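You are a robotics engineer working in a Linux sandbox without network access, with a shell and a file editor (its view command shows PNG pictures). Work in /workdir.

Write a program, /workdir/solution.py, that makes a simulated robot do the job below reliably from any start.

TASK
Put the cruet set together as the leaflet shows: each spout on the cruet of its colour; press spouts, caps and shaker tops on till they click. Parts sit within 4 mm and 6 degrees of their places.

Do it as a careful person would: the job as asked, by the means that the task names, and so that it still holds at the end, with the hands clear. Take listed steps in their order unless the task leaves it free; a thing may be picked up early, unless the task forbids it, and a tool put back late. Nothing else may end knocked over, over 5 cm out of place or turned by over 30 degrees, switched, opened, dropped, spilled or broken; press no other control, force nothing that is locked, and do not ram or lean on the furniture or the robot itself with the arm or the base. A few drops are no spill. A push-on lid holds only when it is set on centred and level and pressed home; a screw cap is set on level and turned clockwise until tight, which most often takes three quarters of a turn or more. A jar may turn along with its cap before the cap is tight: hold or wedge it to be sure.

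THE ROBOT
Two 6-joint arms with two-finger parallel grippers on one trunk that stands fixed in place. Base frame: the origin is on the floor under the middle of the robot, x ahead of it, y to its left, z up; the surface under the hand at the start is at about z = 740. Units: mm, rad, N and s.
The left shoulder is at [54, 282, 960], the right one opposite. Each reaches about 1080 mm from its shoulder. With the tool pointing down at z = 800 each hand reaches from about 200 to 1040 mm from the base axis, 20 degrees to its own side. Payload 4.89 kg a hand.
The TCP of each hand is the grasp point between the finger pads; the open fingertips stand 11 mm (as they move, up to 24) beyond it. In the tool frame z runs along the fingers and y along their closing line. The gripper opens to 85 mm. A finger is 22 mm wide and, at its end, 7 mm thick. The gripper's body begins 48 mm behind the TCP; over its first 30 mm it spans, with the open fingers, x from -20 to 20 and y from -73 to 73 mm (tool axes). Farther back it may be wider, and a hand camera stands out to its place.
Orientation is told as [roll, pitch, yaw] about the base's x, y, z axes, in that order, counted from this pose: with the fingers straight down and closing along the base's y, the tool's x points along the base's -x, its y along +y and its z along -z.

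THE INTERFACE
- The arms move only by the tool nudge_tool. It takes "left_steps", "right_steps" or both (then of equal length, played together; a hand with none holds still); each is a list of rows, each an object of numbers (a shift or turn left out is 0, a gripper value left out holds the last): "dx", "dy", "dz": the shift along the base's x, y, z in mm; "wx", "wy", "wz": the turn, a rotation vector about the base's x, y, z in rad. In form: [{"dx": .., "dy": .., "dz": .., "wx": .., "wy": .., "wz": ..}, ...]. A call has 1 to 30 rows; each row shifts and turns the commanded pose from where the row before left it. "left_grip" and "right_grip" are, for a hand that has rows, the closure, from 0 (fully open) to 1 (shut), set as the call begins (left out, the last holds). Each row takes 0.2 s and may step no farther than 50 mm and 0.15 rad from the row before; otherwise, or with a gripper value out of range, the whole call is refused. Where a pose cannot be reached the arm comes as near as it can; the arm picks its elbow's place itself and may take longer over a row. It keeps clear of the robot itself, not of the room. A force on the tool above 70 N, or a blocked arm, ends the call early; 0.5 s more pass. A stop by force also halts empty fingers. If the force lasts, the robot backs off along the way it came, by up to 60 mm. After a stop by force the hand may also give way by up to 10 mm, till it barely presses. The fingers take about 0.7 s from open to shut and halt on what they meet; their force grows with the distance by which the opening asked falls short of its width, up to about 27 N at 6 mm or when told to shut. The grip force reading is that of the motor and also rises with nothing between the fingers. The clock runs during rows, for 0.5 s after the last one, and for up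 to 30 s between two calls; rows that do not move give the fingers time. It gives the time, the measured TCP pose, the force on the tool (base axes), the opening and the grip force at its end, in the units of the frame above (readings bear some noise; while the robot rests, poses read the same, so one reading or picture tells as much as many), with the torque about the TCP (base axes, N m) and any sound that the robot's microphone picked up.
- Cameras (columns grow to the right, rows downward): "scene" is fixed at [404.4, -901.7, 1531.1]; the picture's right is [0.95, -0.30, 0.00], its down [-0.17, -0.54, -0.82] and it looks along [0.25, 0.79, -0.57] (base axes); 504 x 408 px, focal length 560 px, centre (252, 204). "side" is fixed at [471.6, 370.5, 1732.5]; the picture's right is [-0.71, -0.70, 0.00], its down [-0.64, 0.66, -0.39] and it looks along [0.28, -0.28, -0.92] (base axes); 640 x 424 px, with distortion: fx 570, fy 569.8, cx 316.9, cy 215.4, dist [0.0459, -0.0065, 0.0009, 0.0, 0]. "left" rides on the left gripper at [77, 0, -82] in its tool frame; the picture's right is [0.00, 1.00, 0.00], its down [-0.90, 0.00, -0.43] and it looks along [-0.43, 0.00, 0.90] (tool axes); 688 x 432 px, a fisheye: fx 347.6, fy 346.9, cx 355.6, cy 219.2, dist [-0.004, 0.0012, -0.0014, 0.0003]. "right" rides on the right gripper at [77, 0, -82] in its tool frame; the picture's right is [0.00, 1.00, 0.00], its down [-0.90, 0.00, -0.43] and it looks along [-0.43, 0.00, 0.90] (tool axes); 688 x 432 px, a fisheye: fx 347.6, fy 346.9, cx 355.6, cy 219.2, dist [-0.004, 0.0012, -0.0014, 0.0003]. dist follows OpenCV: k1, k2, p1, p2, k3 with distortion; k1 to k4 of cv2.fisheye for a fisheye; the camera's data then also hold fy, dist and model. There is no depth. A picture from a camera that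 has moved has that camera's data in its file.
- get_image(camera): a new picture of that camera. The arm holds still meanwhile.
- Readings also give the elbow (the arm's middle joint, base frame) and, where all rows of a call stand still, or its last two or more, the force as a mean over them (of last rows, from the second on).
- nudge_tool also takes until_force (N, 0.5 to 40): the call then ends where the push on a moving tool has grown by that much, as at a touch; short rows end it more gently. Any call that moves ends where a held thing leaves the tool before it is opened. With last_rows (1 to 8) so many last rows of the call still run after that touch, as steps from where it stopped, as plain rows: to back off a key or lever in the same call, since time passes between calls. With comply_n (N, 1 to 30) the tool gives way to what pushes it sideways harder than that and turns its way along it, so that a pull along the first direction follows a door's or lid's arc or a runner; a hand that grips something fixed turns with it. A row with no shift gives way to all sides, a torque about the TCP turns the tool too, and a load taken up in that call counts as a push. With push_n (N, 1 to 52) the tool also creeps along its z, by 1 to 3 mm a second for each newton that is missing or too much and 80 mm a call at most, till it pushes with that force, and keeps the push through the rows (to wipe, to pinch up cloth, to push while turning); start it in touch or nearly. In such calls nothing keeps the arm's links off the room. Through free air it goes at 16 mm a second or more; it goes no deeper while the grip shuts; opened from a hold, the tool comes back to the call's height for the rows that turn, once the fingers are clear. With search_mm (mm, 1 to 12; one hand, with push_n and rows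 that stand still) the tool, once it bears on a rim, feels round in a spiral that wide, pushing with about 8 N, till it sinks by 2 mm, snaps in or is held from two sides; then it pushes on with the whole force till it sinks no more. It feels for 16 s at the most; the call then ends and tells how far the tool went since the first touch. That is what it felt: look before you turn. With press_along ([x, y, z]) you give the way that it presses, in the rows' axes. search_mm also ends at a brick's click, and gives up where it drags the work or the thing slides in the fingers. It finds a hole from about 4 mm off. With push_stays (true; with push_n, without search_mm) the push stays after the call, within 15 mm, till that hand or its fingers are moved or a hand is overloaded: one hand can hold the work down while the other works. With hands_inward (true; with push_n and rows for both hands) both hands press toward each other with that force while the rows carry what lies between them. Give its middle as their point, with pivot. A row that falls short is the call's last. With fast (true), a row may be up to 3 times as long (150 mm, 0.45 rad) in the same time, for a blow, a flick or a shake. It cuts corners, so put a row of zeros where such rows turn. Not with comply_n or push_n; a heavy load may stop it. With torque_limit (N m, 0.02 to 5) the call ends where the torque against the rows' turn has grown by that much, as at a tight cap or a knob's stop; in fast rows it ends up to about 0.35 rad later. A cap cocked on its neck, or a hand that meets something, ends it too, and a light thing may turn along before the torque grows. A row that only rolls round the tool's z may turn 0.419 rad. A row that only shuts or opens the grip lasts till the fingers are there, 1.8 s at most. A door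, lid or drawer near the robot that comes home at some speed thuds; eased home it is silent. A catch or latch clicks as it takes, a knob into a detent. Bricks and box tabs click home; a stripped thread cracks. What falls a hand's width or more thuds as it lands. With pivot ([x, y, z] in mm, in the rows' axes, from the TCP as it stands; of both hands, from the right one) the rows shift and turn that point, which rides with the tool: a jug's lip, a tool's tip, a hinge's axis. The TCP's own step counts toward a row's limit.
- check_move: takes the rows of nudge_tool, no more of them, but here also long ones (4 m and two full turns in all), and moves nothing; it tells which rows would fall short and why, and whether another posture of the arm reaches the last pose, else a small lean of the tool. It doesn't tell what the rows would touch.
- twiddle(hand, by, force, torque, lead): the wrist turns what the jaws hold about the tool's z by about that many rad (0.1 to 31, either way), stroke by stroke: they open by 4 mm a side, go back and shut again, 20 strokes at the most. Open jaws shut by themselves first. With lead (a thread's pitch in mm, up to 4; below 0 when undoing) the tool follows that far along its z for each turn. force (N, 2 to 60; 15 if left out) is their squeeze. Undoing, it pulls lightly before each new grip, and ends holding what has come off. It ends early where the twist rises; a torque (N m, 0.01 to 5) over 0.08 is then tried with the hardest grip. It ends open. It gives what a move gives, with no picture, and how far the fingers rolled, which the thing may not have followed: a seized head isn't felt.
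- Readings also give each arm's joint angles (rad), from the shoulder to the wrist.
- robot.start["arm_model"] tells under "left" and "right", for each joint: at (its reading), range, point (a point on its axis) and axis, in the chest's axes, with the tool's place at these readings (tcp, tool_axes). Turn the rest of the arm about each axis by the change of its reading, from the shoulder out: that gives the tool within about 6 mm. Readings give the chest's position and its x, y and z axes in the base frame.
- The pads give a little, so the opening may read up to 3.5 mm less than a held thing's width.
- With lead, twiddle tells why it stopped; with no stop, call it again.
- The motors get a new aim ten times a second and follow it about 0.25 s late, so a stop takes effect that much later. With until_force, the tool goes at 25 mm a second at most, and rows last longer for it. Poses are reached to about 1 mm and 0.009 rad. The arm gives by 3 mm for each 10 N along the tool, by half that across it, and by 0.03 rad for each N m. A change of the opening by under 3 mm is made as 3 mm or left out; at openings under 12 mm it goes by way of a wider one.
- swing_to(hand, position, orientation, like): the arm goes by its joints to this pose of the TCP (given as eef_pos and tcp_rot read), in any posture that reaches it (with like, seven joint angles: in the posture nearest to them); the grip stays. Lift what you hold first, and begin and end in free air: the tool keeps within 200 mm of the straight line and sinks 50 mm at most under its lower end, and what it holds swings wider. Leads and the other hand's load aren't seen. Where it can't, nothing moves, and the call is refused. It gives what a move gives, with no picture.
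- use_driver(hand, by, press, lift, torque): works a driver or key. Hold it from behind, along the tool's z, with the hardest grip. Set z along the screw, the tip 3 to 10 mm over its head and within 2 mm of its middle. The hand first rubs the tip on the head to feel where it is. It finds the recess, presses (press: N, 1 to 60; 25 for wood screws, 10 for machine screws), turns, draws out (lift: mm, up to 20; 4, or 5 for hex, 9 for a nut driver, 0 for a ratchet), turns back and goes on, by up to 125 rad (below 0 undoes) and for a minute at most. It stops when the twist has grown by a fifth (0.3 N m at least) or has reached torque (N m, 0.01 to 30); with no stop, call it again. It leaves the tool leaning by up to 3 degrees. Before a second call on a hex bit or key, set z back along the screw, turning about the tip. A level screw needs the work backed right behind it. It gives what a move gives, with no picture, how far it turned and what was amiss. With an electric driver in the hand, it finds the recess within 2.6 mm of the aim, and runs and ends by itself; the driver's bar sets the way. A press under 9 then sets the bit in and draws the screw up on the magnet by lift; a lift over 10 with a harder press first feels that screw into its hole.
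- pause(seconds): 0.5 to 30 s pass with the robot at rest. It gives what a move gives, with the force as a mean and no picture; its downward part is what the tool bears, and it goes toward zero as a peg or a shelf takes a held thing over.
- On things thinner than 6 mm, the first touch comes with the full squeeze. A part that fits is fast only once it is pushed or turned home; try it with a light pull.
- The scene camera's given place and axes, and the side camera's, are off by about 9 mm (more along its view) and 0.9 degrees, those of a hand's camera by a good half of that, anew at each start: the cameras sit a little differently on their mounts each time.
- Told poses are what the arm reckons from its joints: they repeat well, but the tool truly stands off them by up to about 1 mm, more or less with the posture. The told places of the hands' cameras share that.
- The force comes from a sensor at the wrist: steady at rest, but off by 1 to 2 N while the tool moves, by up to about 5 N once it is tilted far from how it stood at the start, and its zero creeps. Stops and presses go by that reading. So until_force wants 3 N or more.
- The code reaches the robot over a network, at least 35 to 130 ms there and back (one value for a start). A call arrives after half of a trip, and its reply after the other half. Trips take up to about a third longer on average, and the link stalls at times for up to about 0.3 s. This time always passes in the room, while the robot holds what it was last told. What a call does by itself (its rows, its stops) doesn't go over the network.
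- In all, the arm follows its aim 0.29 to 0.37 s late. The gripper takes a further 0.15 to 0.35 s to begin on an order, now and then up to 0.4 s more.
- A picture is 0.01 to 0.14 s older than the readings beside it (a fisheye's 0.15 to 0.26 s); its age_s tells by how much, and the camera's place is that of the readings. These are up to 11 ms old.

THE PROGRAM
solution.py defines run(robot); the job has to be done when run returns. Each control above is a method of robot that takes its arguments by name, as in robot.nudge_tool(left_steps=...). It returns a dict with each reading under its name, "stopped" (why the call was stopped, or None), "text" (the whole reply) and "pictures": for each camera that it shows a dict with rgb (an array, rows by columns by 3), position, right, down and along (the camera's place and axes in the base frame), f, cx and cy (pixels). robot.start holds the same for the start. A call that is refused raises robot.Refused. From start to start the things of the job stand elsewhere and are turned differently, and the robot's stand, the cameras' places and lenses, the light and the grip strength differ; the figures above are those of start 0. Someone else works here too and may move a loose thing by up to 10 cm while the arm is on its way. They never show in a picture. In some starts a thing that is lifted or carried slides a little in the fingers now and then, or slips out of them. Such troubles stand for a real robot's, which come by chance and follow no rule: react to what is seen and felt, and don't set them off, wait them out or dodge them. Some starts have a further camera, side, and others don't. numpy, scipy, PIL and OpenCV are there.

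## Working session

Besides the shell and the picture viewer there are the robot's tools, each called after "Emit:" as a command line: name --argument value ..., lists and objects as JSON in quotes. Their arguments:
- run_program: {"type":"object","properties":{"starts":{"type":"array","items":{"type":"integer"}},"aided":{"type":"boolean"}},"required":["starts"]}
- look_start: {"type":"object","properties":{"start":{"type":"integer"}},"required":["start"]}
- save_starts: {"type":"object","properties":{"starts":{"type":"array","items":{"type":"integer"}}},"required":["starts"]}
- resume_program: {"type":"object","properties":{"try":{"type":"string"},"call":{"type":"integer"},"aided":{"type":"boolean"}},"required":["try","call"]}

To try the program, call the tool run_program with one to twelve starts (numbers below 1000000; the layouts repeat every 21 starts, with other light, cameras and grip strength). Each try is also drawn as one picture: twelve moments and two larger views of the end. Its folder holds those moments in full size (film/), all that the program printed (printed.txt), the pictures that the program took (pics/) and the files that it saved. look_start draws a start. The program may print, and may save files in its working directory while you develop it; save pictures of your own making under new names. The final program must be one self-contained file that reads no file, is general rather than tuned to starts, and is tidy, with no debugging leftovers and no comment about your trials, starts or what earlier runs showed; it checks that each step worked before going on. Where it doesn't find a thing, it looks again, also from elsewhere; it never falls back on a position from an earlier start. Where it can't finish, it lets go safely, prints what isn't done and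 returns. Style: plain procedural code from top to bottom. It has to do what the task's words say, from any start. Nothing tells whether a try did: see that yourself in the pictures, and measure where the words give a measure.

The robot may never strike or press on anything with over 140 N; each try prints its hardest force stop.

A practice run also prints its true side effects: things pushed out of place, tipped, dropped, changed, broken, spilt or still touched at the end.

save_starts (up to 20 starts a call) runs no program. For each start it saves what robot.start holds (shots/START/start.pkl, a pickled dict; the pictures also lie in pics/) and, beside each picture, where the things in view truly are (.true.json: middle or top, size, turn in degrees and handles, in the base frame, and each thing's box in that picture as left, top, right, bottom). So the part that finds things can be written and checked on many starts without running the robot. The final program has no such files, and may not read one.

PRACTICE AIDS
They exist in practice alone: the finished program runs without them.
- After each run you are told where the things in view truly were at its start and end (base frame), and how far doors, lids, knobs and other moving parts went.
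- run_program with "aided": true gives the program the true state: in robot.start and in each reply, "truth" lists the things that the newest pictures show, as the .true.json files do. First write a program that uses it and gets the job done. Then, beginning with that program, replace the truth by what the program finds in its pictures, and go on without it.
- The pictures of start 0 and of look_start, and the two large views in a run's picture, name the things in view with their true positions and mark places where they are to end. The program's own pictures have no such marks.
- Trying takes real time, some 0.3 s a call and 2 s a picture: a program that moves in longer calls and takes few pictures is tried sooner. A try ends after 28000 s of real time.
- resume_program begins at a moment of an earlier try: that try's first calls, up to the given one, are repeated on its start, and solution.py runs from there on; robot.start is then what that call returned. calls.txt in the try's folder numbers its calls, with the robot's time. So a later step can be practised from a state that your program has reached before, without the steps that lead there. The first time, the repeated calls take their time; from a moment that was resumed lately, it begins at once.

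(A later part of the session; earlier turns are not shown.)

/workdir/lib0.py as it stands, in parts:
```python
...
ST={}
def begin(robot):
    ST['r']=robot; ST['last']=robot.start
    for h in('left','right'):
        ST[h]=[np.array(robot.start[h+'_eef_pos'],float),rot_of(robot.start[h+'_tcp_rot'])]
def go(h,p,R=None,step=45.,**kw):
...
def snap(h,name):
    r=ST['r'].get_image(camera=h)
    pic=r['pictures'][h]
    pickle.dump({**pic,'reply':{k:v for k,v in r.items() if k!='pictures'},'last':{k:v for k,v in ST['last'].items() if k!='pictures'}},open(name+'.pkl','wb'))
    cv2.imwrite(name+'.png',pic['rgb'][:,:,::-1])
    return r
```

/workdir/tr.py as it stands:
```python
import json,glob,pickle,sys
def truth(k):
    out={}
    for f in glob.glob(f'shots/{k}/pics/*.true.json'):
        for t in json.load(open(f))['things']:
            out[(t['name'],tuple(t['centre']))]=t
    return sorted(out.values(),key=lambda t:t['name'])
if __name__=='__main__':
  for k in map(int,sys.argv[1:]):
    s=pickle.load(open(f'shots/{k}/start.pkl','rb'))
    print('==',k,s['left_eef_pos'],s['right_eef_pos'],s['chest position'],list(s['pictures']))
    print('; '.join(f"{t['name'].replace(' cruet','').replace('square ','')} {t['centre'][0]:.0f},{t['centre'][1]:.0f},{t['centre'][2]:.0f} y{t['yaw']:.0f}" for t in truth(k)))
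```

Emit:
run_program --starts '[0]' --aided true

```text
start 0: the program ran to its end; ended at 21 s after 22 calls; force stops 0; side effects: none; picture: runs/002_start0/film.png
truly, at the start (base frame, mm): marble cruet stand middle [794.0, 96.0, 763.0], turned 143.0 degrees; short divider middle [974.0, 265.0, 761.0], turned -129.0 degrees; short divider middle [1017.0, 231.0, 761.0], turned -129.0 degrees; long divider middle [1060.0, 196.0, 761.0], turned -129.0 degrees; brown soy cruet middle [726.0, -127.0, 788.0], turned -136.0 degrees; blue vinegar cruet middle [669.0, -183.0, 788.0], turned -136.0 degrees; yellow patis cruet middle [605.0, -245.0, 788.0], turned 180.0 degrees; red ketchup cruet middle [670.0, -70.0, 788.0], turned -136.0 degrees; square salt shaker middle [613.0, -126.0, 788.0], turned -136.0 degrees; square pepper shaker middle [556.0, -181.0, 788.0], turned -136.0 degrees; brown cruet spout middle [474.0, -72.0, 760.0], turned -27.0 degrees; white spout cap middle [936.0, 391.0, 752.0], turned -129.0 degrees; blue cruet spout middle [602.0, 10.0, 760.0], turned -136.0 degrees; white spout cap middle [905.0, 352.0, 752.0], turned -129.0 degrees; yellow cruet spout middle [491.0, -139.0, 760.0], turned 55.0 degrees; white spout cap middle [874.0, 313.0, 752.0], turned -129.0 degrees
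truly, at the end (base frame, mm): marble cruet stand middle [794.0, 96.0, 763.0], turned 143.0 degrees; short divider middle [974.0, 265.0, 761.0], turned -129.0 degrees; short divider middle [1017.0, 231.0, 761.0], turned -129.0 degrees; long divider middle [1060.0, 196.0, 761.0], turned -129.0 degrees; brown soy cruet middle [726.0, -127.0, 788.0], turned -136.0 degrees; blue vinegar cruet middle [669.0, -183.0, 788.0], turned -136.0 degrees; yellow patis cruet middle [605.0, -245.0, 788.0], turned 180.0 degrees; red ketchup cruet middle [670.0, -70.0, 788.0], turned -136.0 degrees; square salt shaker middle [613.0, -126.0, 788.0], turned -136.0 degrees; square pepper shaker middle [556.0, -181.0, 788.0], turned -136.0 degrees; brown cruet spout middle [474.0, -72.0, 760.0], turned -27.0 degrees; white spout cap middle [936.0, 391.0, 752.0], turned -129.0 degrees; blue cruet spout middle [602.0, 10.0, 760.0], turned -136.0 degrees; white spout cap middle [905.0, 352.0, 752.0], turned -129.0 degrees; yellow cruet spout middle [491.0, -139.0, 760.0], turned 55.0 degrees; white spout cap middle [874.0, 313.0, 752.0], turned -129.0 degrees
-140  900] -> [640.2, -140.0, 900.4] [0.0, 0.0, -0.805] None []
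go right [560 -40 880] -> [559.3, -40.0, 879.4] [0.0, -0.003, -0.804] None []
[{'name': 'marble cruet stand', 'centre': [794.0, 96.0, 763.0], 'size': [228.0, 130.0, 46.0], 'yaw': 143.0, 'tilt': 0, 'foot_top_z': [740.0, 786.0]}, {'name': 'short divider', 'centre': [974.0, 265.0, 761.0], 'size': [112.0, 6.0, 34.0], 'yaw': -129.0, 'tilt': 0, 'foot_top_z': [744.0, 778.0]}, {'name': 'short divider', 'centre': [1017.0, 231.0, 761.0], 'size': [112.0, 6.0, 34.0], 'yaw': -129.0, 'tilt': 0, 'foot_top_z': [744.0, 778.0]}, {'name': 'long divider', 'centre': [1060.0, 196.0, 761.0], 'size': [168.0, 6.0, 34.0], 'yaw': -129.0, 'tilt': 0, 'foot_top_z': [744.0, 778.0]}, {'name': 'brown soy cruet', 'centre': [726.0, -127.0, 788.0], 'size': [47.0, 47.0, 88.0], 'yaw': -136.0, 'tilt': 0, 'foot_top_z': [744.0, 832.0]}, {'name': 'blue vinegar cruet', 'centre': [669.0, -183.0, 788.0], 'size': [47.0, 47.0, 88.0], 'yaw': -136.0, 'tilt': 0, 'foot_top_z': [744.0, 832.0]}, {'name': 'yellow patis cruet', 'centre': [605.0, -245.0, 788.0], 'size': [47.0, 47.0, 88.0], 'yaw': 180.0, 'tilt': 0, 'foot_top_z': [744.0, 832.0]}, {'name': 'red ketchup cruet', 'centre': [670.0, -70.0, 788.0], 'size': [47.0, 47.0, 88.0], 'yaw': -136.0, 'tilt': 0, 'foot_top_z': [744.0, 832.0]}, {'name': 'square salt shaker', 'centre': [613.0, -126.0, 788.0], 'size': [47.0, 47.0, 88.0], 'yaw': -136.0, 'tilt': 0, 'foot_top_z': [744.0, 832.0]}, {'name': 'square pepper shaker', 'centre': [556.0, -181.0, 788.0], 'size': [47.0, 47.0, 88.0], 'yaw': -136.0, 'tilt': 0, 'foot_top_z': [744.0, 832.0]}, {'name': 'brown cruet spout', 'centre': [474.0, -72.0, 760.0], 'size': [36.0, 36.0, 32.0], 'yaw': -27.0, 'tilt': 0, 'foot_top_z': [744.0, 776.0]}, {'name': 'white spout cap', 'centre': [936.0, 391.0, 752.0], 'size': [16.0, 16.0, 16.0], 'yaw': -129.0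, 'tilt': 0, 'foot_top_z': [744.0, 760.0]}, {'name': 'blue cruet spout', 'centre': [602.0, 10.0, 760.0], 'size': [36.0, 36.0, 32.0], 'yaw': -136.0, 'tilt': 0, 'foot_top_z': [744.0, 776.0]}, {'name': 'white spout cap', 'centre': [905.0, 352.0, 752.0], 'size': [16.0, 16.0, 16.0], 'yaw': -129.0, 'tilt': 0, 'foot_top_z': [744.0, 760.0]}, {'name': 'yellow cruet spout', 'centre': [491.0, -139.0, 760.0], 'size': [36.0, 36.0, 32.0], 'yaw': 55.0, 'tilt': 0, 'foot_top_z': [744.0, 776.0]}, {'name': 'white spout cap', 'centre': [874.0, 313.0, 752.0], 'size': [16.0, 16.0, 16.0], 'yaw': -129.0, 'tilt': 0, 'foot_top_z': [744.0, 760.0]}]
```

```bash
cd /workdir; ls -R runs/002_start0 | head -80; cut -c1-400 runs/002_start0/printed.txt; cat runs/002_start0/calls.txt | cut -c1-200 | head
```

```text
runs/002_start0:
calls.txt
film
film.png
leaf0.pkl
leaf0.png
leaf1.pkl
leaf1.png
pics
printed.txt
solution.py
stand0.pkl
stand0.png
stand1.pkl
stand1.png
stand2.pkl
stand2.png
teal0.pkl
teal0.png
teal1.pkl
teal1.png
tray0.pkl
tray0.png
tray1.pkl
tray1.png
tray2.pkl
tray2.png

runs/002_start0/film:
00_0s.png
01_0s.png
02_5s.png
03_5s.png
04_10s.png
05_10s.png
06_16s.png
07_16s.png
08_21s.png
09_21s.png
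10_21s.png
11_21s.png

runs/002_start0/pics:
000_left.json
000_left.png
000_right.json
000_right.png
000_scene.json
000_scene.png
000_side.json
000_side.png
002_left.json
002_left.png
004_left.json
004_left.png
006_left.json
006_left.png
009_left.json
009_left.png
011_left.json
011_left.png
015_left.json
015_left.png
017_left.json
017_left.png
020_left.json
020_left.png
023_right.json
023_right.png
026_right.json
026_right.png
['marble cruet stand', 'short divider', 'short divider', 'long divider', 'brown soy cruet', 'blue vinegar cruet', 'yellow patis cruet', 'red ketchup cruet', 'square salt shaker', 'square pepper shaker', 'brown cruet spout', 'white spout cap', 'blue cruet spout', 'white spout cap', 'yellow cruet spout', 'white spout cap']
['Refused', 'start']
go left [ 800   90 1020] -> [799.8, 90.2, 1020.2] [-0.002, -0.499, -0.784] None []
t: 2.3
left_eef_pos: [799.8, 90.2, 1020.2]
left_tcp_rot: [-0.002, -0.499, -0.784]
left_wrist_force: [0.1, 0.1, -0.9]
left_wrist_torque: [-0.04, -0.04, -0.02]
left_gripper_width: 85.2
left_grip_force: 0.0
left_joint angles: [0.168, 0.565, 0.0, 1.333, 2.318, 1.29, -0.555]
left_elbow: [283.1, 374.9, 1319.2]
right_eef_pos: [560.8, -193.7, 1058.2]
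right_tcp_rot: [0.0, 0.0, 0.0]
right_wrist_force: [0.7, -0.3, -0.1]
right_wrist_torque: [0.05, 0.11, 0.03]
right_gripper_width: 85.2
right_grip_force: 0.0
right_joint angles: [0.178, 0.117, 0.0, 1.665, 1.782, 1.571, 0.178]
right_elbow: [106.9, -404.0, 1381.9]
left joints allow a turn about the tool's z of: [2.443, -3.491]
chest position: [0.1, 0.0, 960.0]
chest axes: [[1.0, -0.0001, 0.0], [0.0001, 1.0, 0.0], [0.0, 0.0, 1.0]]
dict_keys(['stopped', 'text', 't', 'left_eef_pos', 'left_tcp_rot', 'left_wrist_force', 'left_wrist_torque', 'left_gripper_width', 'left_grip_force', 'left_joint angles', 'left_elbow', 'right_eef_pos', 'right_tcp_rot', 'right_wrist_force', 'right_wrist_torque', 'right_gripper_width', 'right_grip_force', 'right_joint angles', 'right_elbow', "left joints allow a turn about the tool's z of", 'chest po
taken
dict_keys(['stopped', 'text', 'taken', 'truth', 'pictures'])
[{'name': 'marble cruet stand', 'centre': [794.0, 96.0, 763.0], 'size': [228.0, 130.0, 46.0], 'yaw': 143.0, 'tilt': 0, 'foot_top_z': [740.0, 786.0]}, {'name': 'short divider', 'centre': [974.0, 265.0, 761.0], 'size': [112.0, 6.0, 34.0], 'yaw': -129.0, 'tilt': 0, 'foot_top_z': [744.0, 778.0]}, {'name': 'short divider', 'centre': [1017.0, 231.0, 761.0], 'size': [112.0, 6.0, 34.0], 'yaw': -129.0, 'ti
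go left [850  40 980] -> [849.8, 40.0, 979.6] [-0.002, -0.494, -0.784] None []
go left [794  96 900] -> [794.6, 96.3, 900.9] [-0.002, -0.009, -0.644] None []
go left [794  96 830] -> [793.8, 96.2, 829.2] [0.005, 0.003, -0.646] None []
go left [794  96 830] -> [794.1, 96.1, 830.9] [0.002, 0.0, 0.922] None []
go left [794  96 900] -> [794.0, 96.1, 899.9] [-0.002, -0.001, 0.928] None []
go left [960 280 900] -> [957.1, 280.1, 899.1] [0.0, -0.009, -0.683] None []
[{'name': 'marble cruet stand', 'centre': [794.0, 96.0, 763.0], 'size': [228.0, 130.0, 46.0], 'yaw': 143.0, 'tilt': 0, 'foot_top_z': [740.0, 786.0]}, {'name': 'short divider', 'centre': [974.0, 265.0, 761.0], 'size': [112.0, 6.0, 34.0], 'yaw': -129.0, 'tilt': 0, 'foot_top_z': [744.0, 778.0]}, {'name': 'short divider', 'centre': [1017.0, 231.0, 761.0], 'size': [112.0, 6.0, 34.0], 'yaw': -129.0, 'ti
go left [1000  245  820] -> [957.1, 279.9, 899.2] [0.002, -0.009, -0.681] None []
go left [920 310 810] -> [919.6, 309.4, 810.8] [0.002, 0.002, -0.68] None []
[{'name': 'marble cruet stand', 'centre': [794.0, 96.0, 763.0], 'size': [228.0, 130.0, 46.0], 'yaw': 143.0, 'tilt': 0, 'foot_top_z': [740.0, 786.0]}, {'name': 'short divider', 'centre': [974.0, 265.0, 761.0], 'size': [112.0, 6.0, 34.0], 'yaw': -129.0, 'tilt': 0, 'foot_top_z': [744.0, 778.0]}, {'name': 'short divider', 'centre': [1017.0, 231.0, 761.0], 'size': [112.0, 6.0, 34.0], 'yaw': -129.0, 'ti
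go left [ 920  310 1000] -> [920.5, 310.0, 999.0] [0.003, 0.002, -0.68] None []
go right [ 640 -140  900] -> [640.2, -140.0, 900.4] [0.0, 0.0, -0.805] None []
go right [560 -40 880] -> [559.3, -40.0, 879.4] [0.0, -0.003, -0.804] None []
[{'name': 'marble cruet stand', 'centre': [794.0, 96.0, 763.0], 'size': [228.0, 130.0, 46.0], 'yaw': 143.0, 'tilt': 0, 'foot_top_z': [740.0, 786.0]}, {'name': 'short divider', 'centre': [974.0, 265.0, 761.0], 'size': [112.0, 6.0, 34.0], 'yaw': -129.0, 'tilt': 0, 'foot_top_z': [744.0, 778.0]}, {'name': 'short divider', 'centre': [1017.0, 231.0, 761.0], 'size': [112.0, 6.0, 34.0], 'yaw': -129.0, 'ti
1 2.3 s nudge_tool
2 2.3 s get_image
3 3.4 s nudge_tool
4 3.5 s get_image
5 5.0 s nudge_tool
6 5.0 s get_image
7 6.1 s nudge_tool
8 6.2 s get_image
9 9.3 s nudge_tool
10 9.3 s get_image
```

```bash
cd /workdir; cat > mont.py <<'E'
import sys
from PIL import Image
def mont(files,out,cols=2,scale=1.0):
    ims=[Image.open(f).convert('RGB') for f in files]
    ims=[i.resize((int(i.width*scale),int(i.height*scale)),Image.LANCZOS) for i in ims]
    w=max(i.width for i in ims);h=max(i.height for i in ims)
    W=Image.new('RGB',(w*cols,h*((len(ims)+cols-1)//cols)))
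    for k,i in enumerate(ims): W.paste(i,((k%cols)*w,(k//cols)*h))
    W.save(out)
if __name__=='__main__':
    mont(sys.argv[4:],sys.argv[1],int(sys.argv[2]),float(sys.argv[3]))
E
python3 -c "
from PIL import Image
Image.open('runs/002_start0/leaf1.png').rotate(180).resize((1720,1080),Image.LANCZOS).save('v/a.png')"
cd runs/002_start0; python3 ../../mont.py ../../v/b.png 2 1.4 stand0.png stand1.png stand2.png tray0.png tray2.png teal0.png
```

```text
(no output)
```

View /workdir/v/a.png

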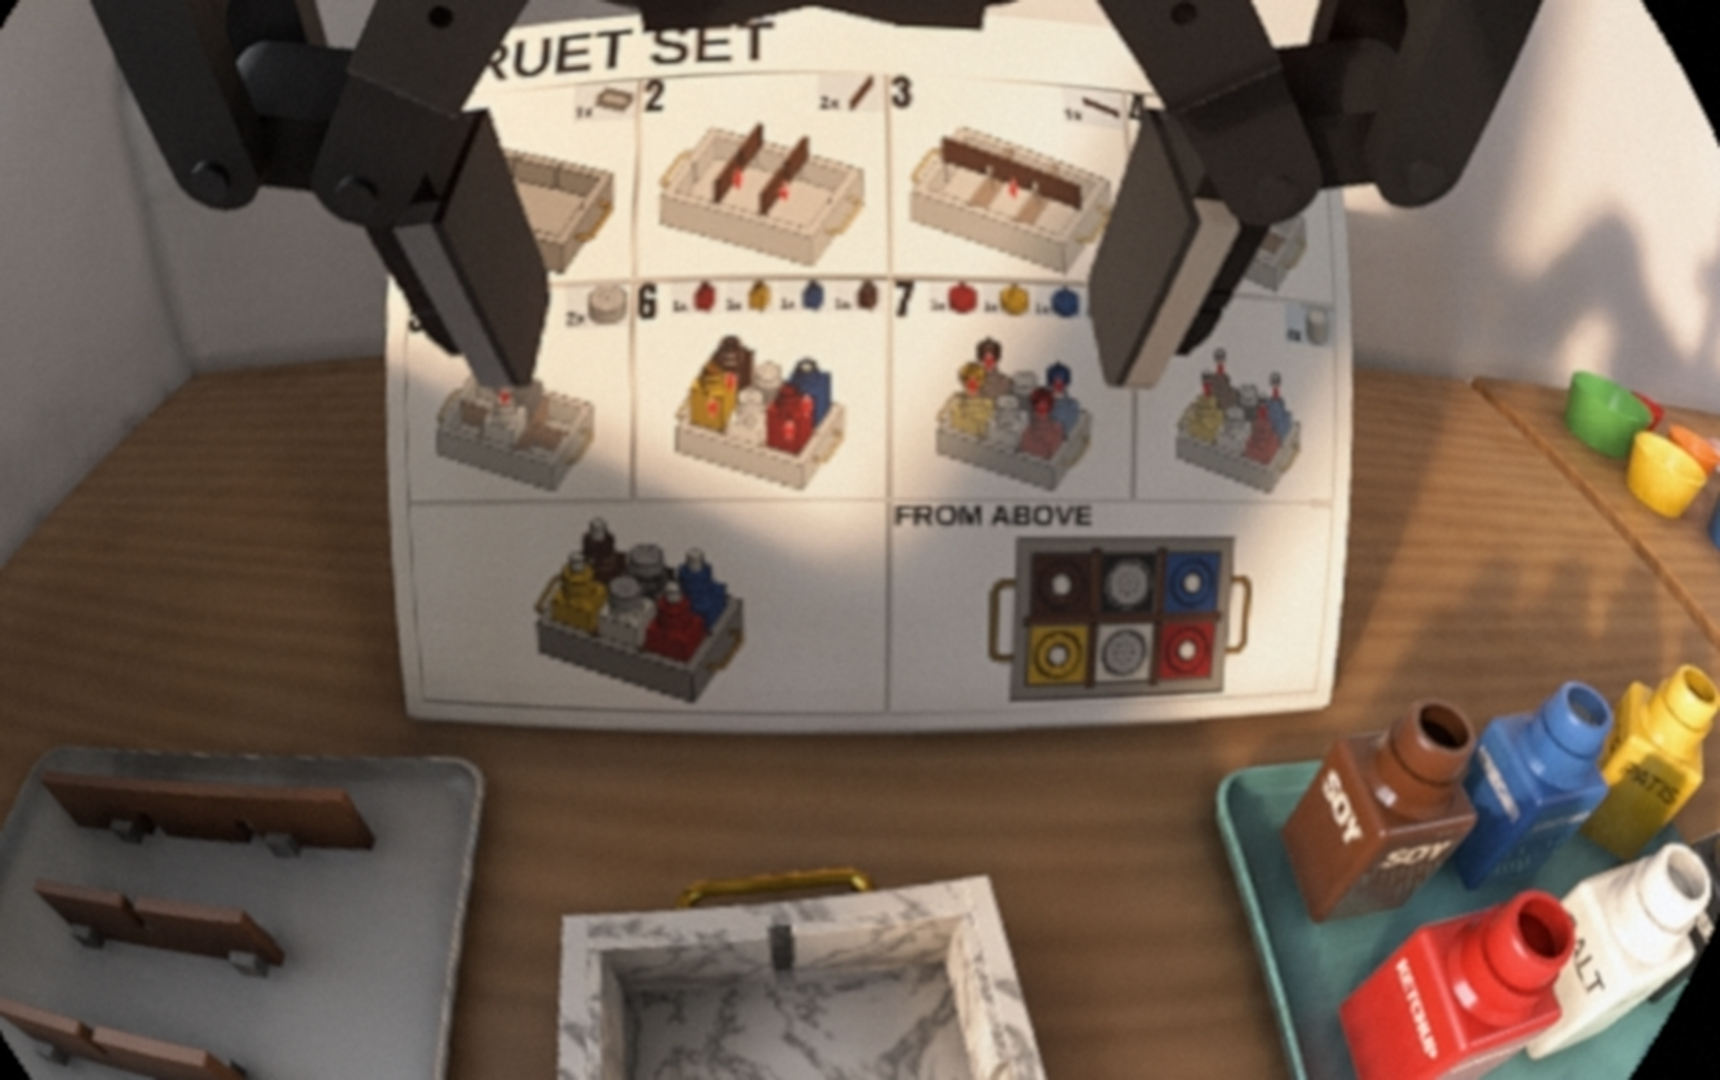

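View /workdir/v/b.png

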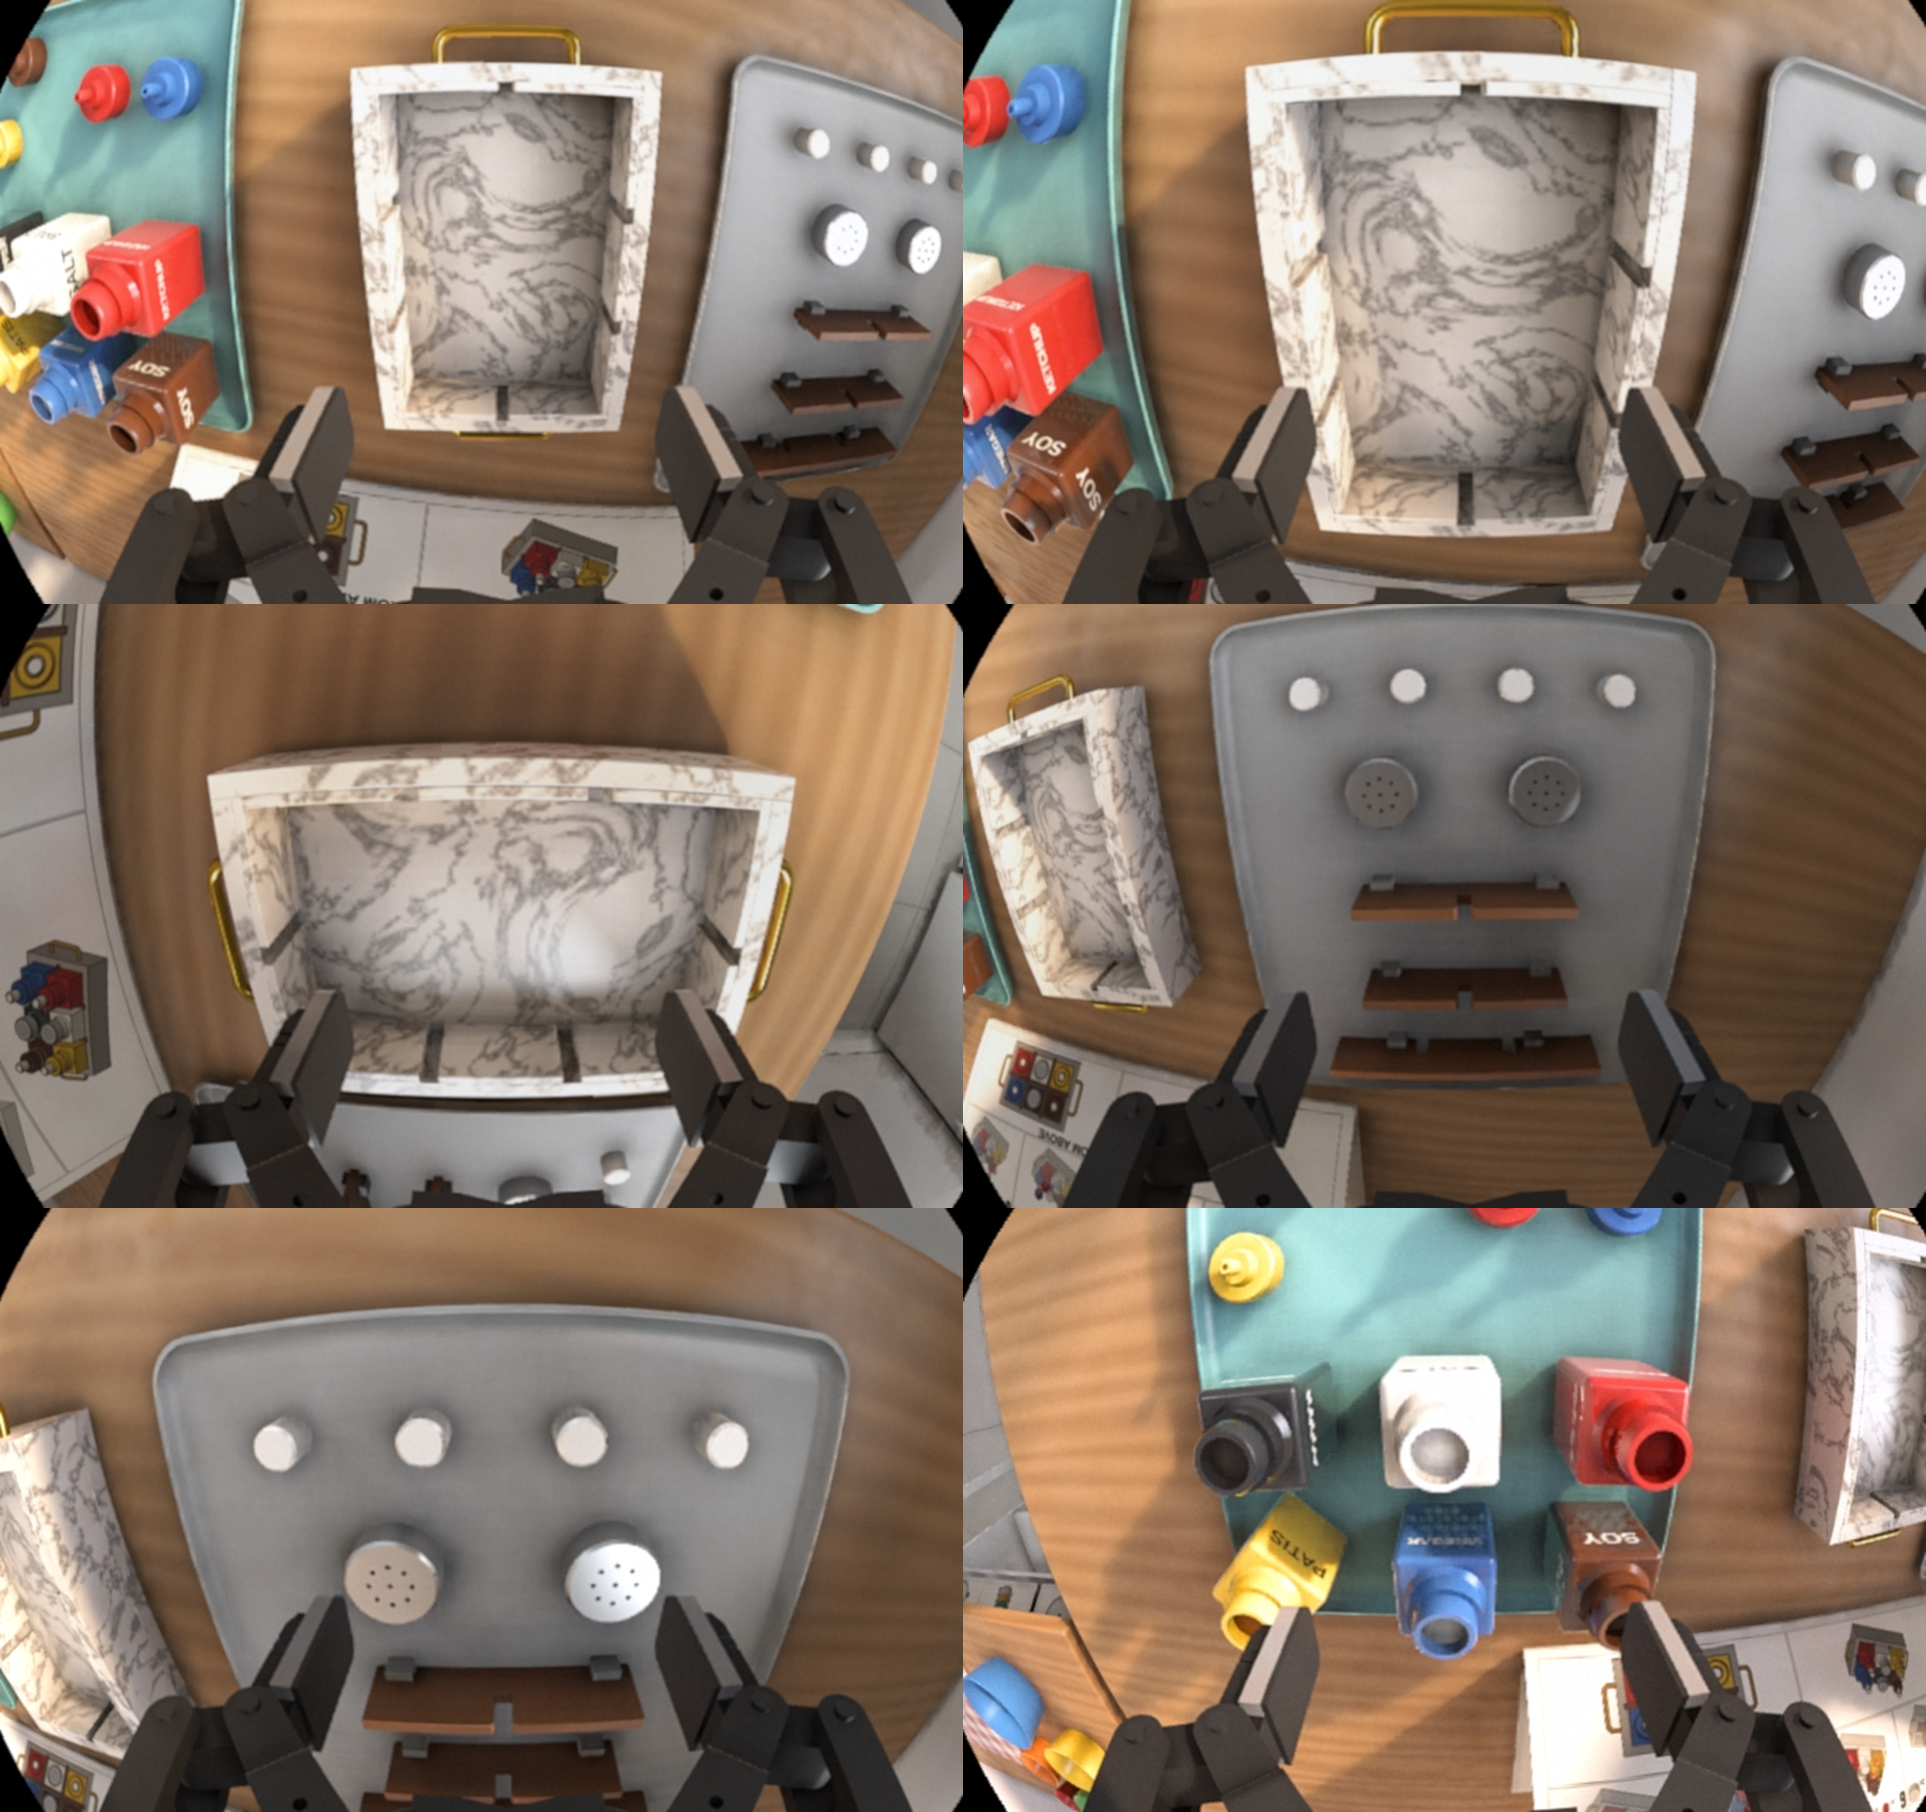

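```bash
cd /workdir
cat > kin.py <<'E'
import numpy as np,pickle
from scipy.spatial.transform import Rotation as Rot
R0=np.diag([-1.,1,-1])
s=pickle.load(open('shots/0/start.pkl','rb'))
def fk(m,q):
    R=np.eye(3);t=np.zeros(3)
    for a,p,ax,qq in zip(m['at'],m['point'],m['axis'],q):
        ax=np.array(ax);p=np.array(p)
        if not ax.any(): continue
        Rj=Rot.from_rotvec(ax/np.linalg.norm(ax)*(qq-a)).as_matrix()
        t=t+R@(p-Rj@p);R=R@Rj
    return R@np.array(m['tcp'])+t+[0,0,960],R@np.array(m['tool_axes']).T
if __name__=='__main__':
  for h in('left','right'):
    m=s['arm_model'][h];P=np.array(m['point']);A=np.array(m['axis'])
    a=A[1]
    def inpl(v): return v-a*(a@v)
    print(h,'upper',np.linalg.norm(inpl(P[3]-P[1])),'fore',np.linalg.norm(inpl(P[4]-P[3])),'lat',a@(np.array(m['tcp'])-P[0]),'sh off',inpl(P[1]-P[0]),'d5',A[5]@(P[6]-P[5]),'tool',np.linalg.norm(np.array(m['tcp'])-P[6])+abs(P[5][2]-P[6][2]))
  print(fk(s['arm_model']['left'],[0.168, 0.565, 0.0, 1.333, 2.318, 1.29, -0.555]))
  for k in range(20):
    m=pickle.load(open(f'shots/{k}/start.pkl','rb'))['arm_model']
    print(k,np.round(m['left']['at'],2),np.round(m['right']['at'],2),m['left']['point'][0],m['right']['point'][0])
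E
python3 kin.py; grep -A22 "go left \[960" runs/002_start0/printed.txt | head -3 | cut -c1-200; python3 -c "
import pickle
for n in ('tray0','tray1'):
  p=pickle.load(open(f'runs/002_start0/{n}.pkl','rb'));print(p['last']['text'])
"
```

```text
left upper 425.0172491269068 fore 391.9292537405066 lat -134.03306999999998 sh off [-0.0338678   0.00241602  0.        ] d5 100.06292000000002 tool 241.9001407458839
right upper 425.0085052036816 fore 392.05010815084205 lat 133.92598999999998 sh off [-0.00685843  0.00450353  0.        ] d5 -100.01494000000004 tool 242.10003518648406
(array([ 800.28711498,   90.60226654, 1021.35799856]), array([[-6.21891245e-01,  7.05485243e-01,  3.39915089e-01],
       [ 6.18920413e-01,  7.08724711e-01, -3.38597511e-01],
       [-4.79781806e-01, -1.90284839e-04, -8.77388875e-01]]))
0 [0.04 0.31 0.   1.4  1.71 1.57 0.04] [0.18 0.12 0.   1.66 1.78 1.57 0.18] [60.0, 420.0, 0.0] [60.0, -420.0, 0.0]
1 [-1.55  0.06  0.    1.71  1.77  1.57 -1.55] [0.66 0.31 0.   1.33 1.65 1.57 0.66] [60.0, 420.0, 0.0] [60.0, -420.0, 0.0]
2 [0.31 0.3  0.   1.5  1.79 1.57 0.31] [-0.23 -0.2   0.    1.87  1.67  1.57 -0.22] [60.0, 420.0, 0.0] [60.0, -420.0, 0.0]
3 [-1.55  0.07  0.    1.76  1.82  1.57 -1.54] [0.6  0.5  0.   1.24 1.74 1.57 0.6 ] [60.0, 420.0, 0.0] [60.0, -420.0, 0.0]
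4 [-1.54  0.09  0.    1.87  1.96  1.57 -1.54] [0.54 0.43 0.   1.31 1.74 1.57 0.54] [60.0, 420.0, 0.0] [60.0, -420.0, 0.0]
5 [-0.16  0.18  0.    1.71  1.89  1.57 -0.16] [0.24 0.32 0.   1.58 1.9  1.57 0.24] [60.0, 420.0, 0.0] [60.0, -420.0, 0.0]
6 [0.09 0.31 0.   1.43 1.74 1.57 0.09] [-0.24  0.18  0.    1.66  1.84  1.57 -0.25] [60.0, 420.0, 0.0] [60.0, -420.0, 0.0]
7 [-0.01  0.16  0.    1.52  1.68  1.57 -0.01] [0.19 0.3  0.   1.51 1.81 1.57 0.19] [60.0, 420.0, 0.0] [60.0, -420.0, 0.0]
8 [0.06 0.33 0.   1.49 1.82 1.57 0.06] [-0.12  0.26  0.    1.55  1.81  1.57 -0.12] [60.0, 420.0, 0.0] [60.0, -420.0, 0.0]
9 [-0.76 -0.31  0.    1.8   1.5   1.57 -0.76] [-0.19  0.21  0.    1.46  1.67  1.57 -0.19] [60.0, 420.0, 0.0] [60.0, -420.0, 0.0]
10 [0.07 0.01 0.   1.72 1.73 1.57 0.07] [-0.11 -0.03  0.    1.81  1.78  1.57 -0.11] [60.0, 420.0, 0.0] [60.0, -420.0, 0.0]
11 [-0.07  0.19  0.    1.76  1.95  1.57 -0.07] [0.28 0.13 0.   1.67 1.81 1.57 0.28] [60.0, 420.0, 0.0] [60.0, -420.0, 0.0]
12 [-0.05  0.45  0.    1.4   1.85  1.57 -0.05] [0.06 0.18 0.   1.67 1.85 1.57 0.06] [60.0, 420.0, 0.0] [60.0, -420.0, 0.0]
13 [-1.54  0.06  0.    1.84  1.9   1.57 -1.54] [0.62 0.27 0.   1.37 1.64 1.57 0.62] [60.0, 420.0, 0.0] [60.0, -420.0, 0.0]
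14 [-1.55  0.07  0.    1.75  1.82  1.57 -1.55] [0.65 0.35 0.   1.52 1.87 1.57 0.66] [60.0, 420.0, 0.0] [60.0, -420.0, 0.0]
15 [-0.67 -0.26  0.    2.1   1.84  1.57 -0.67] [-0.24 -0.22  0.    2.03  1.81  1.57 -0.25] [60.0, 420.0, 0.0] [60.0, -420.0, 0.0]
16 [0.17 0.01 0.   1.69 1.7  1.57 0.17] [0.16 0.03 0.   1.84 1.87 1.57 0.16] [60.0, 420.0, 0.0] [60.0, -420.0, 0.0]
17 [0.1  0.25 0.   1.67 1.92 1.57 0.1 ] [ 0.12 -0.02  0.    1.85  1.83  1.57  0.12] [60.0, 420.0, 0.0] [60.0, -420.0, 0.0]
18 [0.14 0.2  0.   1.63 1.83 1.57 0.14] [-0.01  0.24  0.    1.55  1.79  1.57 -0.01] [60.0, 420.0, 0.0] [60.0, -420.0, 0.0]
19 [-0.03  0.22  0.    1.55  1.77  1.57 -0.03] [-0.04  0.33  0.    1.49  1.82  1.57 -0.04] [60.0, 420.0, 0.0] [60.0, -420.0, 0.0]
go left [960 280 900] -> [957.1, 280.1, 899.1] [0.0, -0.009, -0.683] None []
[{'name': 'marble cruet stand', 'centre': [794.0, 96.0, 763.0], 'size': [228.0, 130.0, 46.0], 'yaw': 143.0, 'tilt': 0, 'foot_top_z': [740.0, 786.0]}, {'name': 'short divider', 'centre': [974.0, 265.0,
go left [1000  245  820] -> [957.1, 279.9, 899.2] [0.002, -0.009, -0.681] None []
t: 13.6
left_eef_pos: [957.1, 280.1, 899.1]
left_tcp_rot: [0.0, -0.009, -0.683]
left_wrist_force: [-0.7, -0.6, 0.3]
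left_wrist_torque: [0.08, -0.13, 0.01]
left_gripper_width: 85.2
left_grip_force: 0.0
left_joint angles: [0.005, 1.314, 0.0, 0.07, 1.391, 1.566, -0.677]
left_elbow: [471.0, 411.0, 1068.1]
right_eef_pos: [560.8, -193.3, 1058.1]
right_tcp_rot: [0.0, 0.0, 0.0]
right_wrist_force: [-0.1, 0.2, -0.9]
right_wrist_torque: [-0.02, -0.01, 0.02]
right_gripper_width: 85.2
right_grip_force: 0.0
right_joint angles: [0.178, 0.117, 0.0, 1.665, 1.782, 1.571, 0.18]
right_elbow: [108.1, -403.8, 1382.0]
left joints allow a turn about the tool's z of: [0.0, 0.0]
chest position: [0.1, 0.0, 960.0]
chest axes: [[1.0, 0.0001, 0.0], [-0.0001, 1.0, 0.0], [0.0, 0.0, 1.0]]
t: 14.6
left_eef_pos: [957.1, 279.9, 899.2]
left_tcp_rot: [0.002, -0.009, -0.681]
left_wrist_force: [-0.8, -0.6, 0.5]
left_wrist_torque: [0.09, -0.13, 0.01]
left_gripper_width: 85.2
left_grip_force: 0.0
left_joint angles: [0.005, 1.314, 0.0, 0.072, 1.393, 1.566, -0.675]
left_elbow: [471.0, 411.0, 1068.1]
left hand out of reach, approached as far as the arm can: row 1 (row 1: joint 3 at its end (1 is at the shoulder); short by 33.0 mm and 0.017 rad)
right_eef_pos: [560.8, -193.4, 1058.1]
right_tcp_rot: [0.0, 0.0, 0.0]
right_wrist_force: [-0.1, 0.2, -1.0]
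right_wrist_torque: [-0.01, -0.02, 0.02]
right_gripper_width: 85.2
right_grip_force: 0.1
right_joint angles: [0.178, 0.117, 0.0, 1.665, 1.782, 1.571, 0.18]
right_elbow: [108.1, -403.8, 1382.0]
left joints allow a turn about the tool's z of: [2.269, -3.665]
chest position: [0.1, 0.0, 960.0]
chest axes: [[1.0, 0.0, 0.0], [0.0, 1.0, 0.0], [0.0, 0.0, 1.0]]
```

```bash
cd /workdir; cat > reach.py <<'E'
import numpy as np
from tr import truth
from scipy.spatial.transform import Rotation as Rot
R0=np.diag([-1.,1,-1])
def tool(yaw,pitch=0.,roll=0.): return Rot.from_euler('xyz',[roll,pitch,yaw]).as_matrix()@R0
def arm(h,p,R):
    sg=1 if h=='left' else -1
    z=R[:,2]; v=np.array(p)-242*z-[60,420*sg,960]
    d=np.hypot(*v[:2])
    phi=np.arctan2(v[1],v[0])+sg*np.arcsin(min(1,134/d))
    u=np.array([np.cos(phi),np.sin(phi),0]);a=np.array([-u[1],u[0],0])
    w=np.cross(z,a);w/=np.linalg.norm(w)
    v=v-100*w
    r=np.hypot(v@u,v[2])
    roll=np.arctan2(np.cross(w,-R[:,0])@-z,w@-R[:,0])
    return r,np.degrees(roll),np.degrees(np.arccos(z@a))
if __name__=='__main__':
  print(arm('left',[957.1, 280.1, 899.1],tool(-0.683,-0.009)))
  for k in range(20):
    T=truth(k);line=f'{k:2d} '
    for t in T:
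        if 'divider' in t['name']:
            c=np.array(t['centre']);a=np.radians(t['yaw']);e=np.array([np.cos(a),np.sin(a),0])
            if e@(c-[60,420,0])<0: e=-e
            yaw=np.arctan2(-e[1],-e[0])   # camera on outer side
            res=[]
            for off in (0,t['size'][0]/2-25):
                best=None
                for tilt in range(0,81,5):
                    r=max(arm('left',c-e*off+[0,0,dz],tool(yaw,np.radians(tilt)))[0] for dz in (25,60))
                    if r<805: best=tilt;break
                res.append(best if best is not None else f'x{min(arm("left",c-e*off+[0,0,25],tool(yaw,np.radians(tl)))[0] for tl in range(0,70,5)):.0f}')
            line+=f"{t['name'][:5]} d={np.hypot(*(c[:2]-[60,420])):.0f} {res} | "
        if 'stand' in t['name']:
            c=np.array(t['centre']);a=np.radians(t['yaw']);e=np.array([np.cos(a),np.sin(a),0]);n=np.array([-e[1],e[0],0])
            cells=[c+e*i*56+n*j*28+[0,0,75] for i in(-1,0,1) for j in(-1,1)]
            line+='stand L %d R %d | '%tuple(max(arm(h,p,tool(0))[0] for p in cells) for h in('left','right'))
    print(line)
E
python3 reach.py
```

```text
(np.float64(816.2829143149982), np.float64(-38.84242108828688), np.float64(90.32341853643955))
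 0 long  d=1025 ['x860', 'x843'] | stand L 762 R 841 | short d=927 [10, 5] | short d=975 ['x808', 35] | 
 1 long  d=685 [0, 0] | stand L 375 R 1026 | short d=616 [0, 0] | short d=649 [0, 0] | 
 2 long  d=1048 ['x878', 'x858'] | stand L 730 R 742 | short d=951 [25, 15] | short d=999 ['x827', 'x815'] | 
 3 long  d=629 [0, 0] | stand L 346 R 978 | short d=559 [0, 0] | short d=592 [0, 0] | 
 4 long  d=660 [0, 0] | stand L 336 R 953 | short d=566 [0, 0] | short d=613 [0, 0] | 
 5 long  d=1046 ['x857', 'x828'] | stand L 773 R 933 | short d=960 [20, 15] | short d=1002 ['x809', 35] | 
 6 long  d=1071 ['x888', 'x862'] | stand L 843 R 875 | short d=982 [35, 25] | short d=1026 ['x840', 'x825'] | 
 7 long  d=1045 ['x874', 'x853'] | stand L 754 R 888 | short d=951 [20, 15] | short d=998 ['x823', 'x811'] | 
 8 long  d=1044 ['x854', 'x824'] | stand L 785 R 811 | short d=961 [20, 15] | short d=1002 ['x808', 35] | 
 9 long  d=1068 ['x886', 'x860'] | stand L 842 R 792 | short d=978 [35, 25] | short d=1023 ['x837', 'x822'] | 
10 long  d=1041 ['x865', 'x842'] | stand L 711 R 792 | short d=948 [20, 10] | short d=994 ['x814', 40] | 
11 long  d=1062 ['x875', 'x846'] | stand L 718 R 878 | short d=975 [30, 20] | short d=1017 ['x827', 'x811'] | 
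12 long  d=1036 ['x853', 'x827'] | stand L 723 R 830 | short d=948 [20, 10] | short d=991 ['x805', 35] | 
13 long  d=681 [0, 0] | stand L 457 R 996 | short d=604 [0, 0] | short d=642 [0, 0] | 
14 long  d=671 [0, 0] | stand L 409 R 1000 | short d=602 [0, 0] | short d=635 [0, 0] | 
15 long  d=1002 [40, 20] | stand L 830 R 760 | short d=930 [10, 0] | short d=965 [20, 15] | 
16 long  d=1009 ['x846', 'x830'] | stand L 739 R 787 | short d=910 [5, 0] | short d=959 [35, 25] | 
17 long  d=1062 ['x888', 'x866'] | stand L 825 R 824 | short d=968 [30, 25] | short d=1014 ['x838', 'x825'] | 
18 long  d=1016 ['x837', 'x813'] | stand L 732 R 805 | short d=925 [10, 0] | short d=969 [30, 20] | 
19 long  d=1035 ['x834', 40] | stand L 742 R 845 | short d=958 [20, 10] | short d=996 [35, 25] | 
```

```bash
cd /workdir; cat > reach2.py <<'E'
from reach import *
for k in range(20):
    T=truth(k);line=f'{k:2d} '
    for t in T:
        if 'divider' in t['name']:
            c=np.array(t['centre']);a=np.radians(t['yaw']);e=np.array([np.cos(a),np.sin(a),0])
            if e@(c-[60,420,0])<0: e=-e
            if np.hypot(*(c[:2]-[60,420]))<980: continue
            yaw=np.arctan2(-e[1],-e[0])   # camera on outer side
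            L=t['size'][0]/2
            out=[]
            for roll in (0,10,20,30):
                best=(1e9,)
                for tilt in range(0,81,5):
                  for sg in(1,-1):
                    R=tool(yaw,np.radians(tilt),sg*np.radians(roll))
                    corner=c-e*L+[0,0,17]
                    tip=corner+(e*10+[0,0,-10])
                    p=tip-R[:,2]*22
                    r=max(arm('left',p+[0,0,dz],R)[0] for dz in (0,20))
                    best=min(best,(round(r),tilt,sg))
                out.append(best)
            line+=f"{t['name'][:5]} d={np.hypot(*(c[:2]-[60,420])):.0f} {out} | "
    print(line)
E
python3 reach2.py
```

```text
 0 long  d=1025 [(835, 45, -1), (801, 40, 1), (770, 40, 1), (745, 35, 1)] | 
 1 
 2 long  d=1048 [(849, 50, -1), (816, 45, 1), (787, 40, 1), (763, 35, 1)] | short d=999 [(805, 50, -1), (773, 45, 1), (744, 40, 1), (722, 35, 1)] | 
 3 
 4 
 5 long  d=1046 [(814, 50, -1), (784, 45, 1), (759, 45, 1), (739, 45, 1)] | short d=1002 [(777, 50, -1), (749, 45, 1), (725, 45, 1), (707, 45, 1)] | 
 6 long  d=1071 [(849, 50, -1), (819, 45, 1), (792, 45, 1), (772, 40, 1)] | short d=982 [(762, 50, -1), (733, 45, 1), (708, 45, 1), (690, 40, 1)] | short d=1026 [(811, 50, -1), (781, 45, 1), (756, 45, 1), (737, 40, 1)] | 
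 7 long  d=1045 [(843, 50, -1), (811, 40, 1), (782, 40, 1), (758, 35, 1)] | short d=998 [(800, 50, -1), (768, 45, 1), (740, 40, 1), (718, 40, 1)] | 
 8 long  d=1044 [(809, 50, -1), (780, 45, 1), (755, 45, 1), (736, 45, 1)] | short d=1002 [(775, 50, -1), (746, 50, 1), (723, 45, 1), (706, 45, 1)] | 
 9 long  d=1068 [(847, 50, -1), (817, 45, 1), (790, 40, 1), (769, 40, 1)] | short d=1023 [(808, 50, -1), (779, 45, 1), (753, 45, 1), (734, 40, 1)] | 
10 long  d=1041 [(831, 50, -1), (799, 45, 1), (771, 40, 1), (748, 40, 1)] | short d=994 [(789, 50, -1), (758, 45, 1), (731, 45, 1), (710, 40, 1)] | 
11 long  d=1062 [(833, 50, -1), (803, 45, 1), (777, 45, 1), (757, 45, 1)] | short d=1017 [(795, 50, -1), (767, 45, 1), (742, 45, 1), (724, 45, 1)] | 
12 long  d=1036 [(815, 50, -1), (784, 45, 1), (757, 45, 1), (736, 40, 1)] | short d=991 [(776, 50, -1), (747, 45, 1), (721, 45, 1), (702, 40, 1)] | 
13 
14 
15 long  d=1002 [(738, 50, -1), (711, 50, 1), (691, 45, 1), (677, 50, 1)] | 
16 long  d=1009 [(823, 45, -1), (788, 40, 1), (757, 35, 1), (731, 35, 1)] | 
17 long  d=1062 [(856, 45, -1), (823, 45, 1), (795, 40, 1), (772, 35, 1)] | short d=1014 [(813, 50, -1), (782, 45, 1), (755, 40, 1), (733, 40, 1)] | 
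18 long  d=1016 [(802, 50, -1), (770, 45, 1), (743, 40, 1), (721, 40, 1)] | 
19 long  d=1035 [(782, 50, -1), (754, 50, 1), (732, 45, 1), (716, 45, 1)] | short d=996 [(752, 50, -1), (726, 50, 1), (705, 50, 1), (692, 45, 1)] | 
```

```bash
cd /workdir
cat >> lib0.py <<'E'
def brief(r,h='left'):
    extra=[l for l in r['text'].split('\n') if not l.startswith(('t:','left_','right_','chest','left joints','right joints'))]
    return f"t={r['t']} p={r[h+'_eef_pos']} rot={r[h+'_tcp_rot']} F={r[h+'_wrist_force']} T={r[h+'_wrist_torque']} w={r[h+'_gripper_width']} g={r[h+'_grip_force']} stop={r['stopped']} {extra}"
def rows(h,rs,**kw):
    rs=[dict(zip(('dx','dy','dz','wx','wy','wz'),map(float,r))) for r in rs]
    r=ST['r'].nudge_tool(**{h+'_steps':rs},**kw); ST['last']=r
    print('rows',len(rs),kw,brief(r,h)); return r
def grip(h,c): return rows(h,[[0,0,0]],**{h+'_grip':c})
def thing(name,k=0): return [t for t in ST['last']['truth'] if name in t['name']][k]
E
cat lib0.py > solution.py; cat >> solution.py <<'E'
def run(robot):
    begin(robot)
    L='left'
    go('right',[330,-420,1150],tool(0))
    c=np.array(thing('stand')['centre'])
    go(L,[c[0]-80,c[1]+20,1050],tool(-0.7)); snap(L,'c0')
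    for i in range(3): rows(L,[[0,0,0]])
    for i in range(3): rows(L,[[0.3,0,0]])
    for i,a in enumerate((-2.2,-1.2,-0.2,0.8,1.8)):
        go(L,[c[0]-40,c[1]+20,920],tool(a)); snap(L,f'c{i+1}')
    go(L,[c[0]-40,c[1]+20,920],tool(-0.4,-0.45)); snap(L,'c6')
    go(L,[c[0]-100,c[1]+60,900],tool(-0.4,0,0.4)); snap(L,'c7')
    go(L,[c[0]-100,c[1]+150,900],tool(-0.4)); snap(L,'c8')
    p=np.array([780,200,790.])
    go(L,p,tool(-0.4))
    for cl in (0,0.2,0.4,0.5,0.6,0.8,0.9,1.0):
        grip(L,cl); snap(L,f'g{cl}')
        rows(L,[[0,0,-5]]*10,until_force=4)
        rows(L,[[0,0,0]]*2)
        go(L,p)
    rows(L,[[0,0,-5]]*10,until_force=20)
    rows(L,[[0,0,0]]*2)
    rows(L,[[0,0,0]]*2)
    rows(L,[[0,0,1]]*2)
    rows(L,[[0,0,0]]*2)
    go(L,p+[0,0,30])
    cap=np.array(thing('cap',2)['centre'])
    print([t['centre'] for t in ST['last']['truth'] if 'cap' in t['name']])
    a=np.radians(thing('cap')['yaw']); e=np.array([np.cos(a),np.sin(a),0]); n=np.array([e[1],-e[0],0])
    q=cap+e*25+n*22; q[2]=800
    go(L,q,tool(np.arctan2(n[1],n[0])+np.pi,-0.2))
    rows(L,[[0,0,-5]]*10,until_force=4)
    rows(L,[[0,0,1.2]])
    snap(L,'t0')
    rows(L,[n*4]*10,until_force=15)
    snap(L,'t1')
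    rows(L,[[0,0,20]]*3)
E
```

```text
(no output)
```

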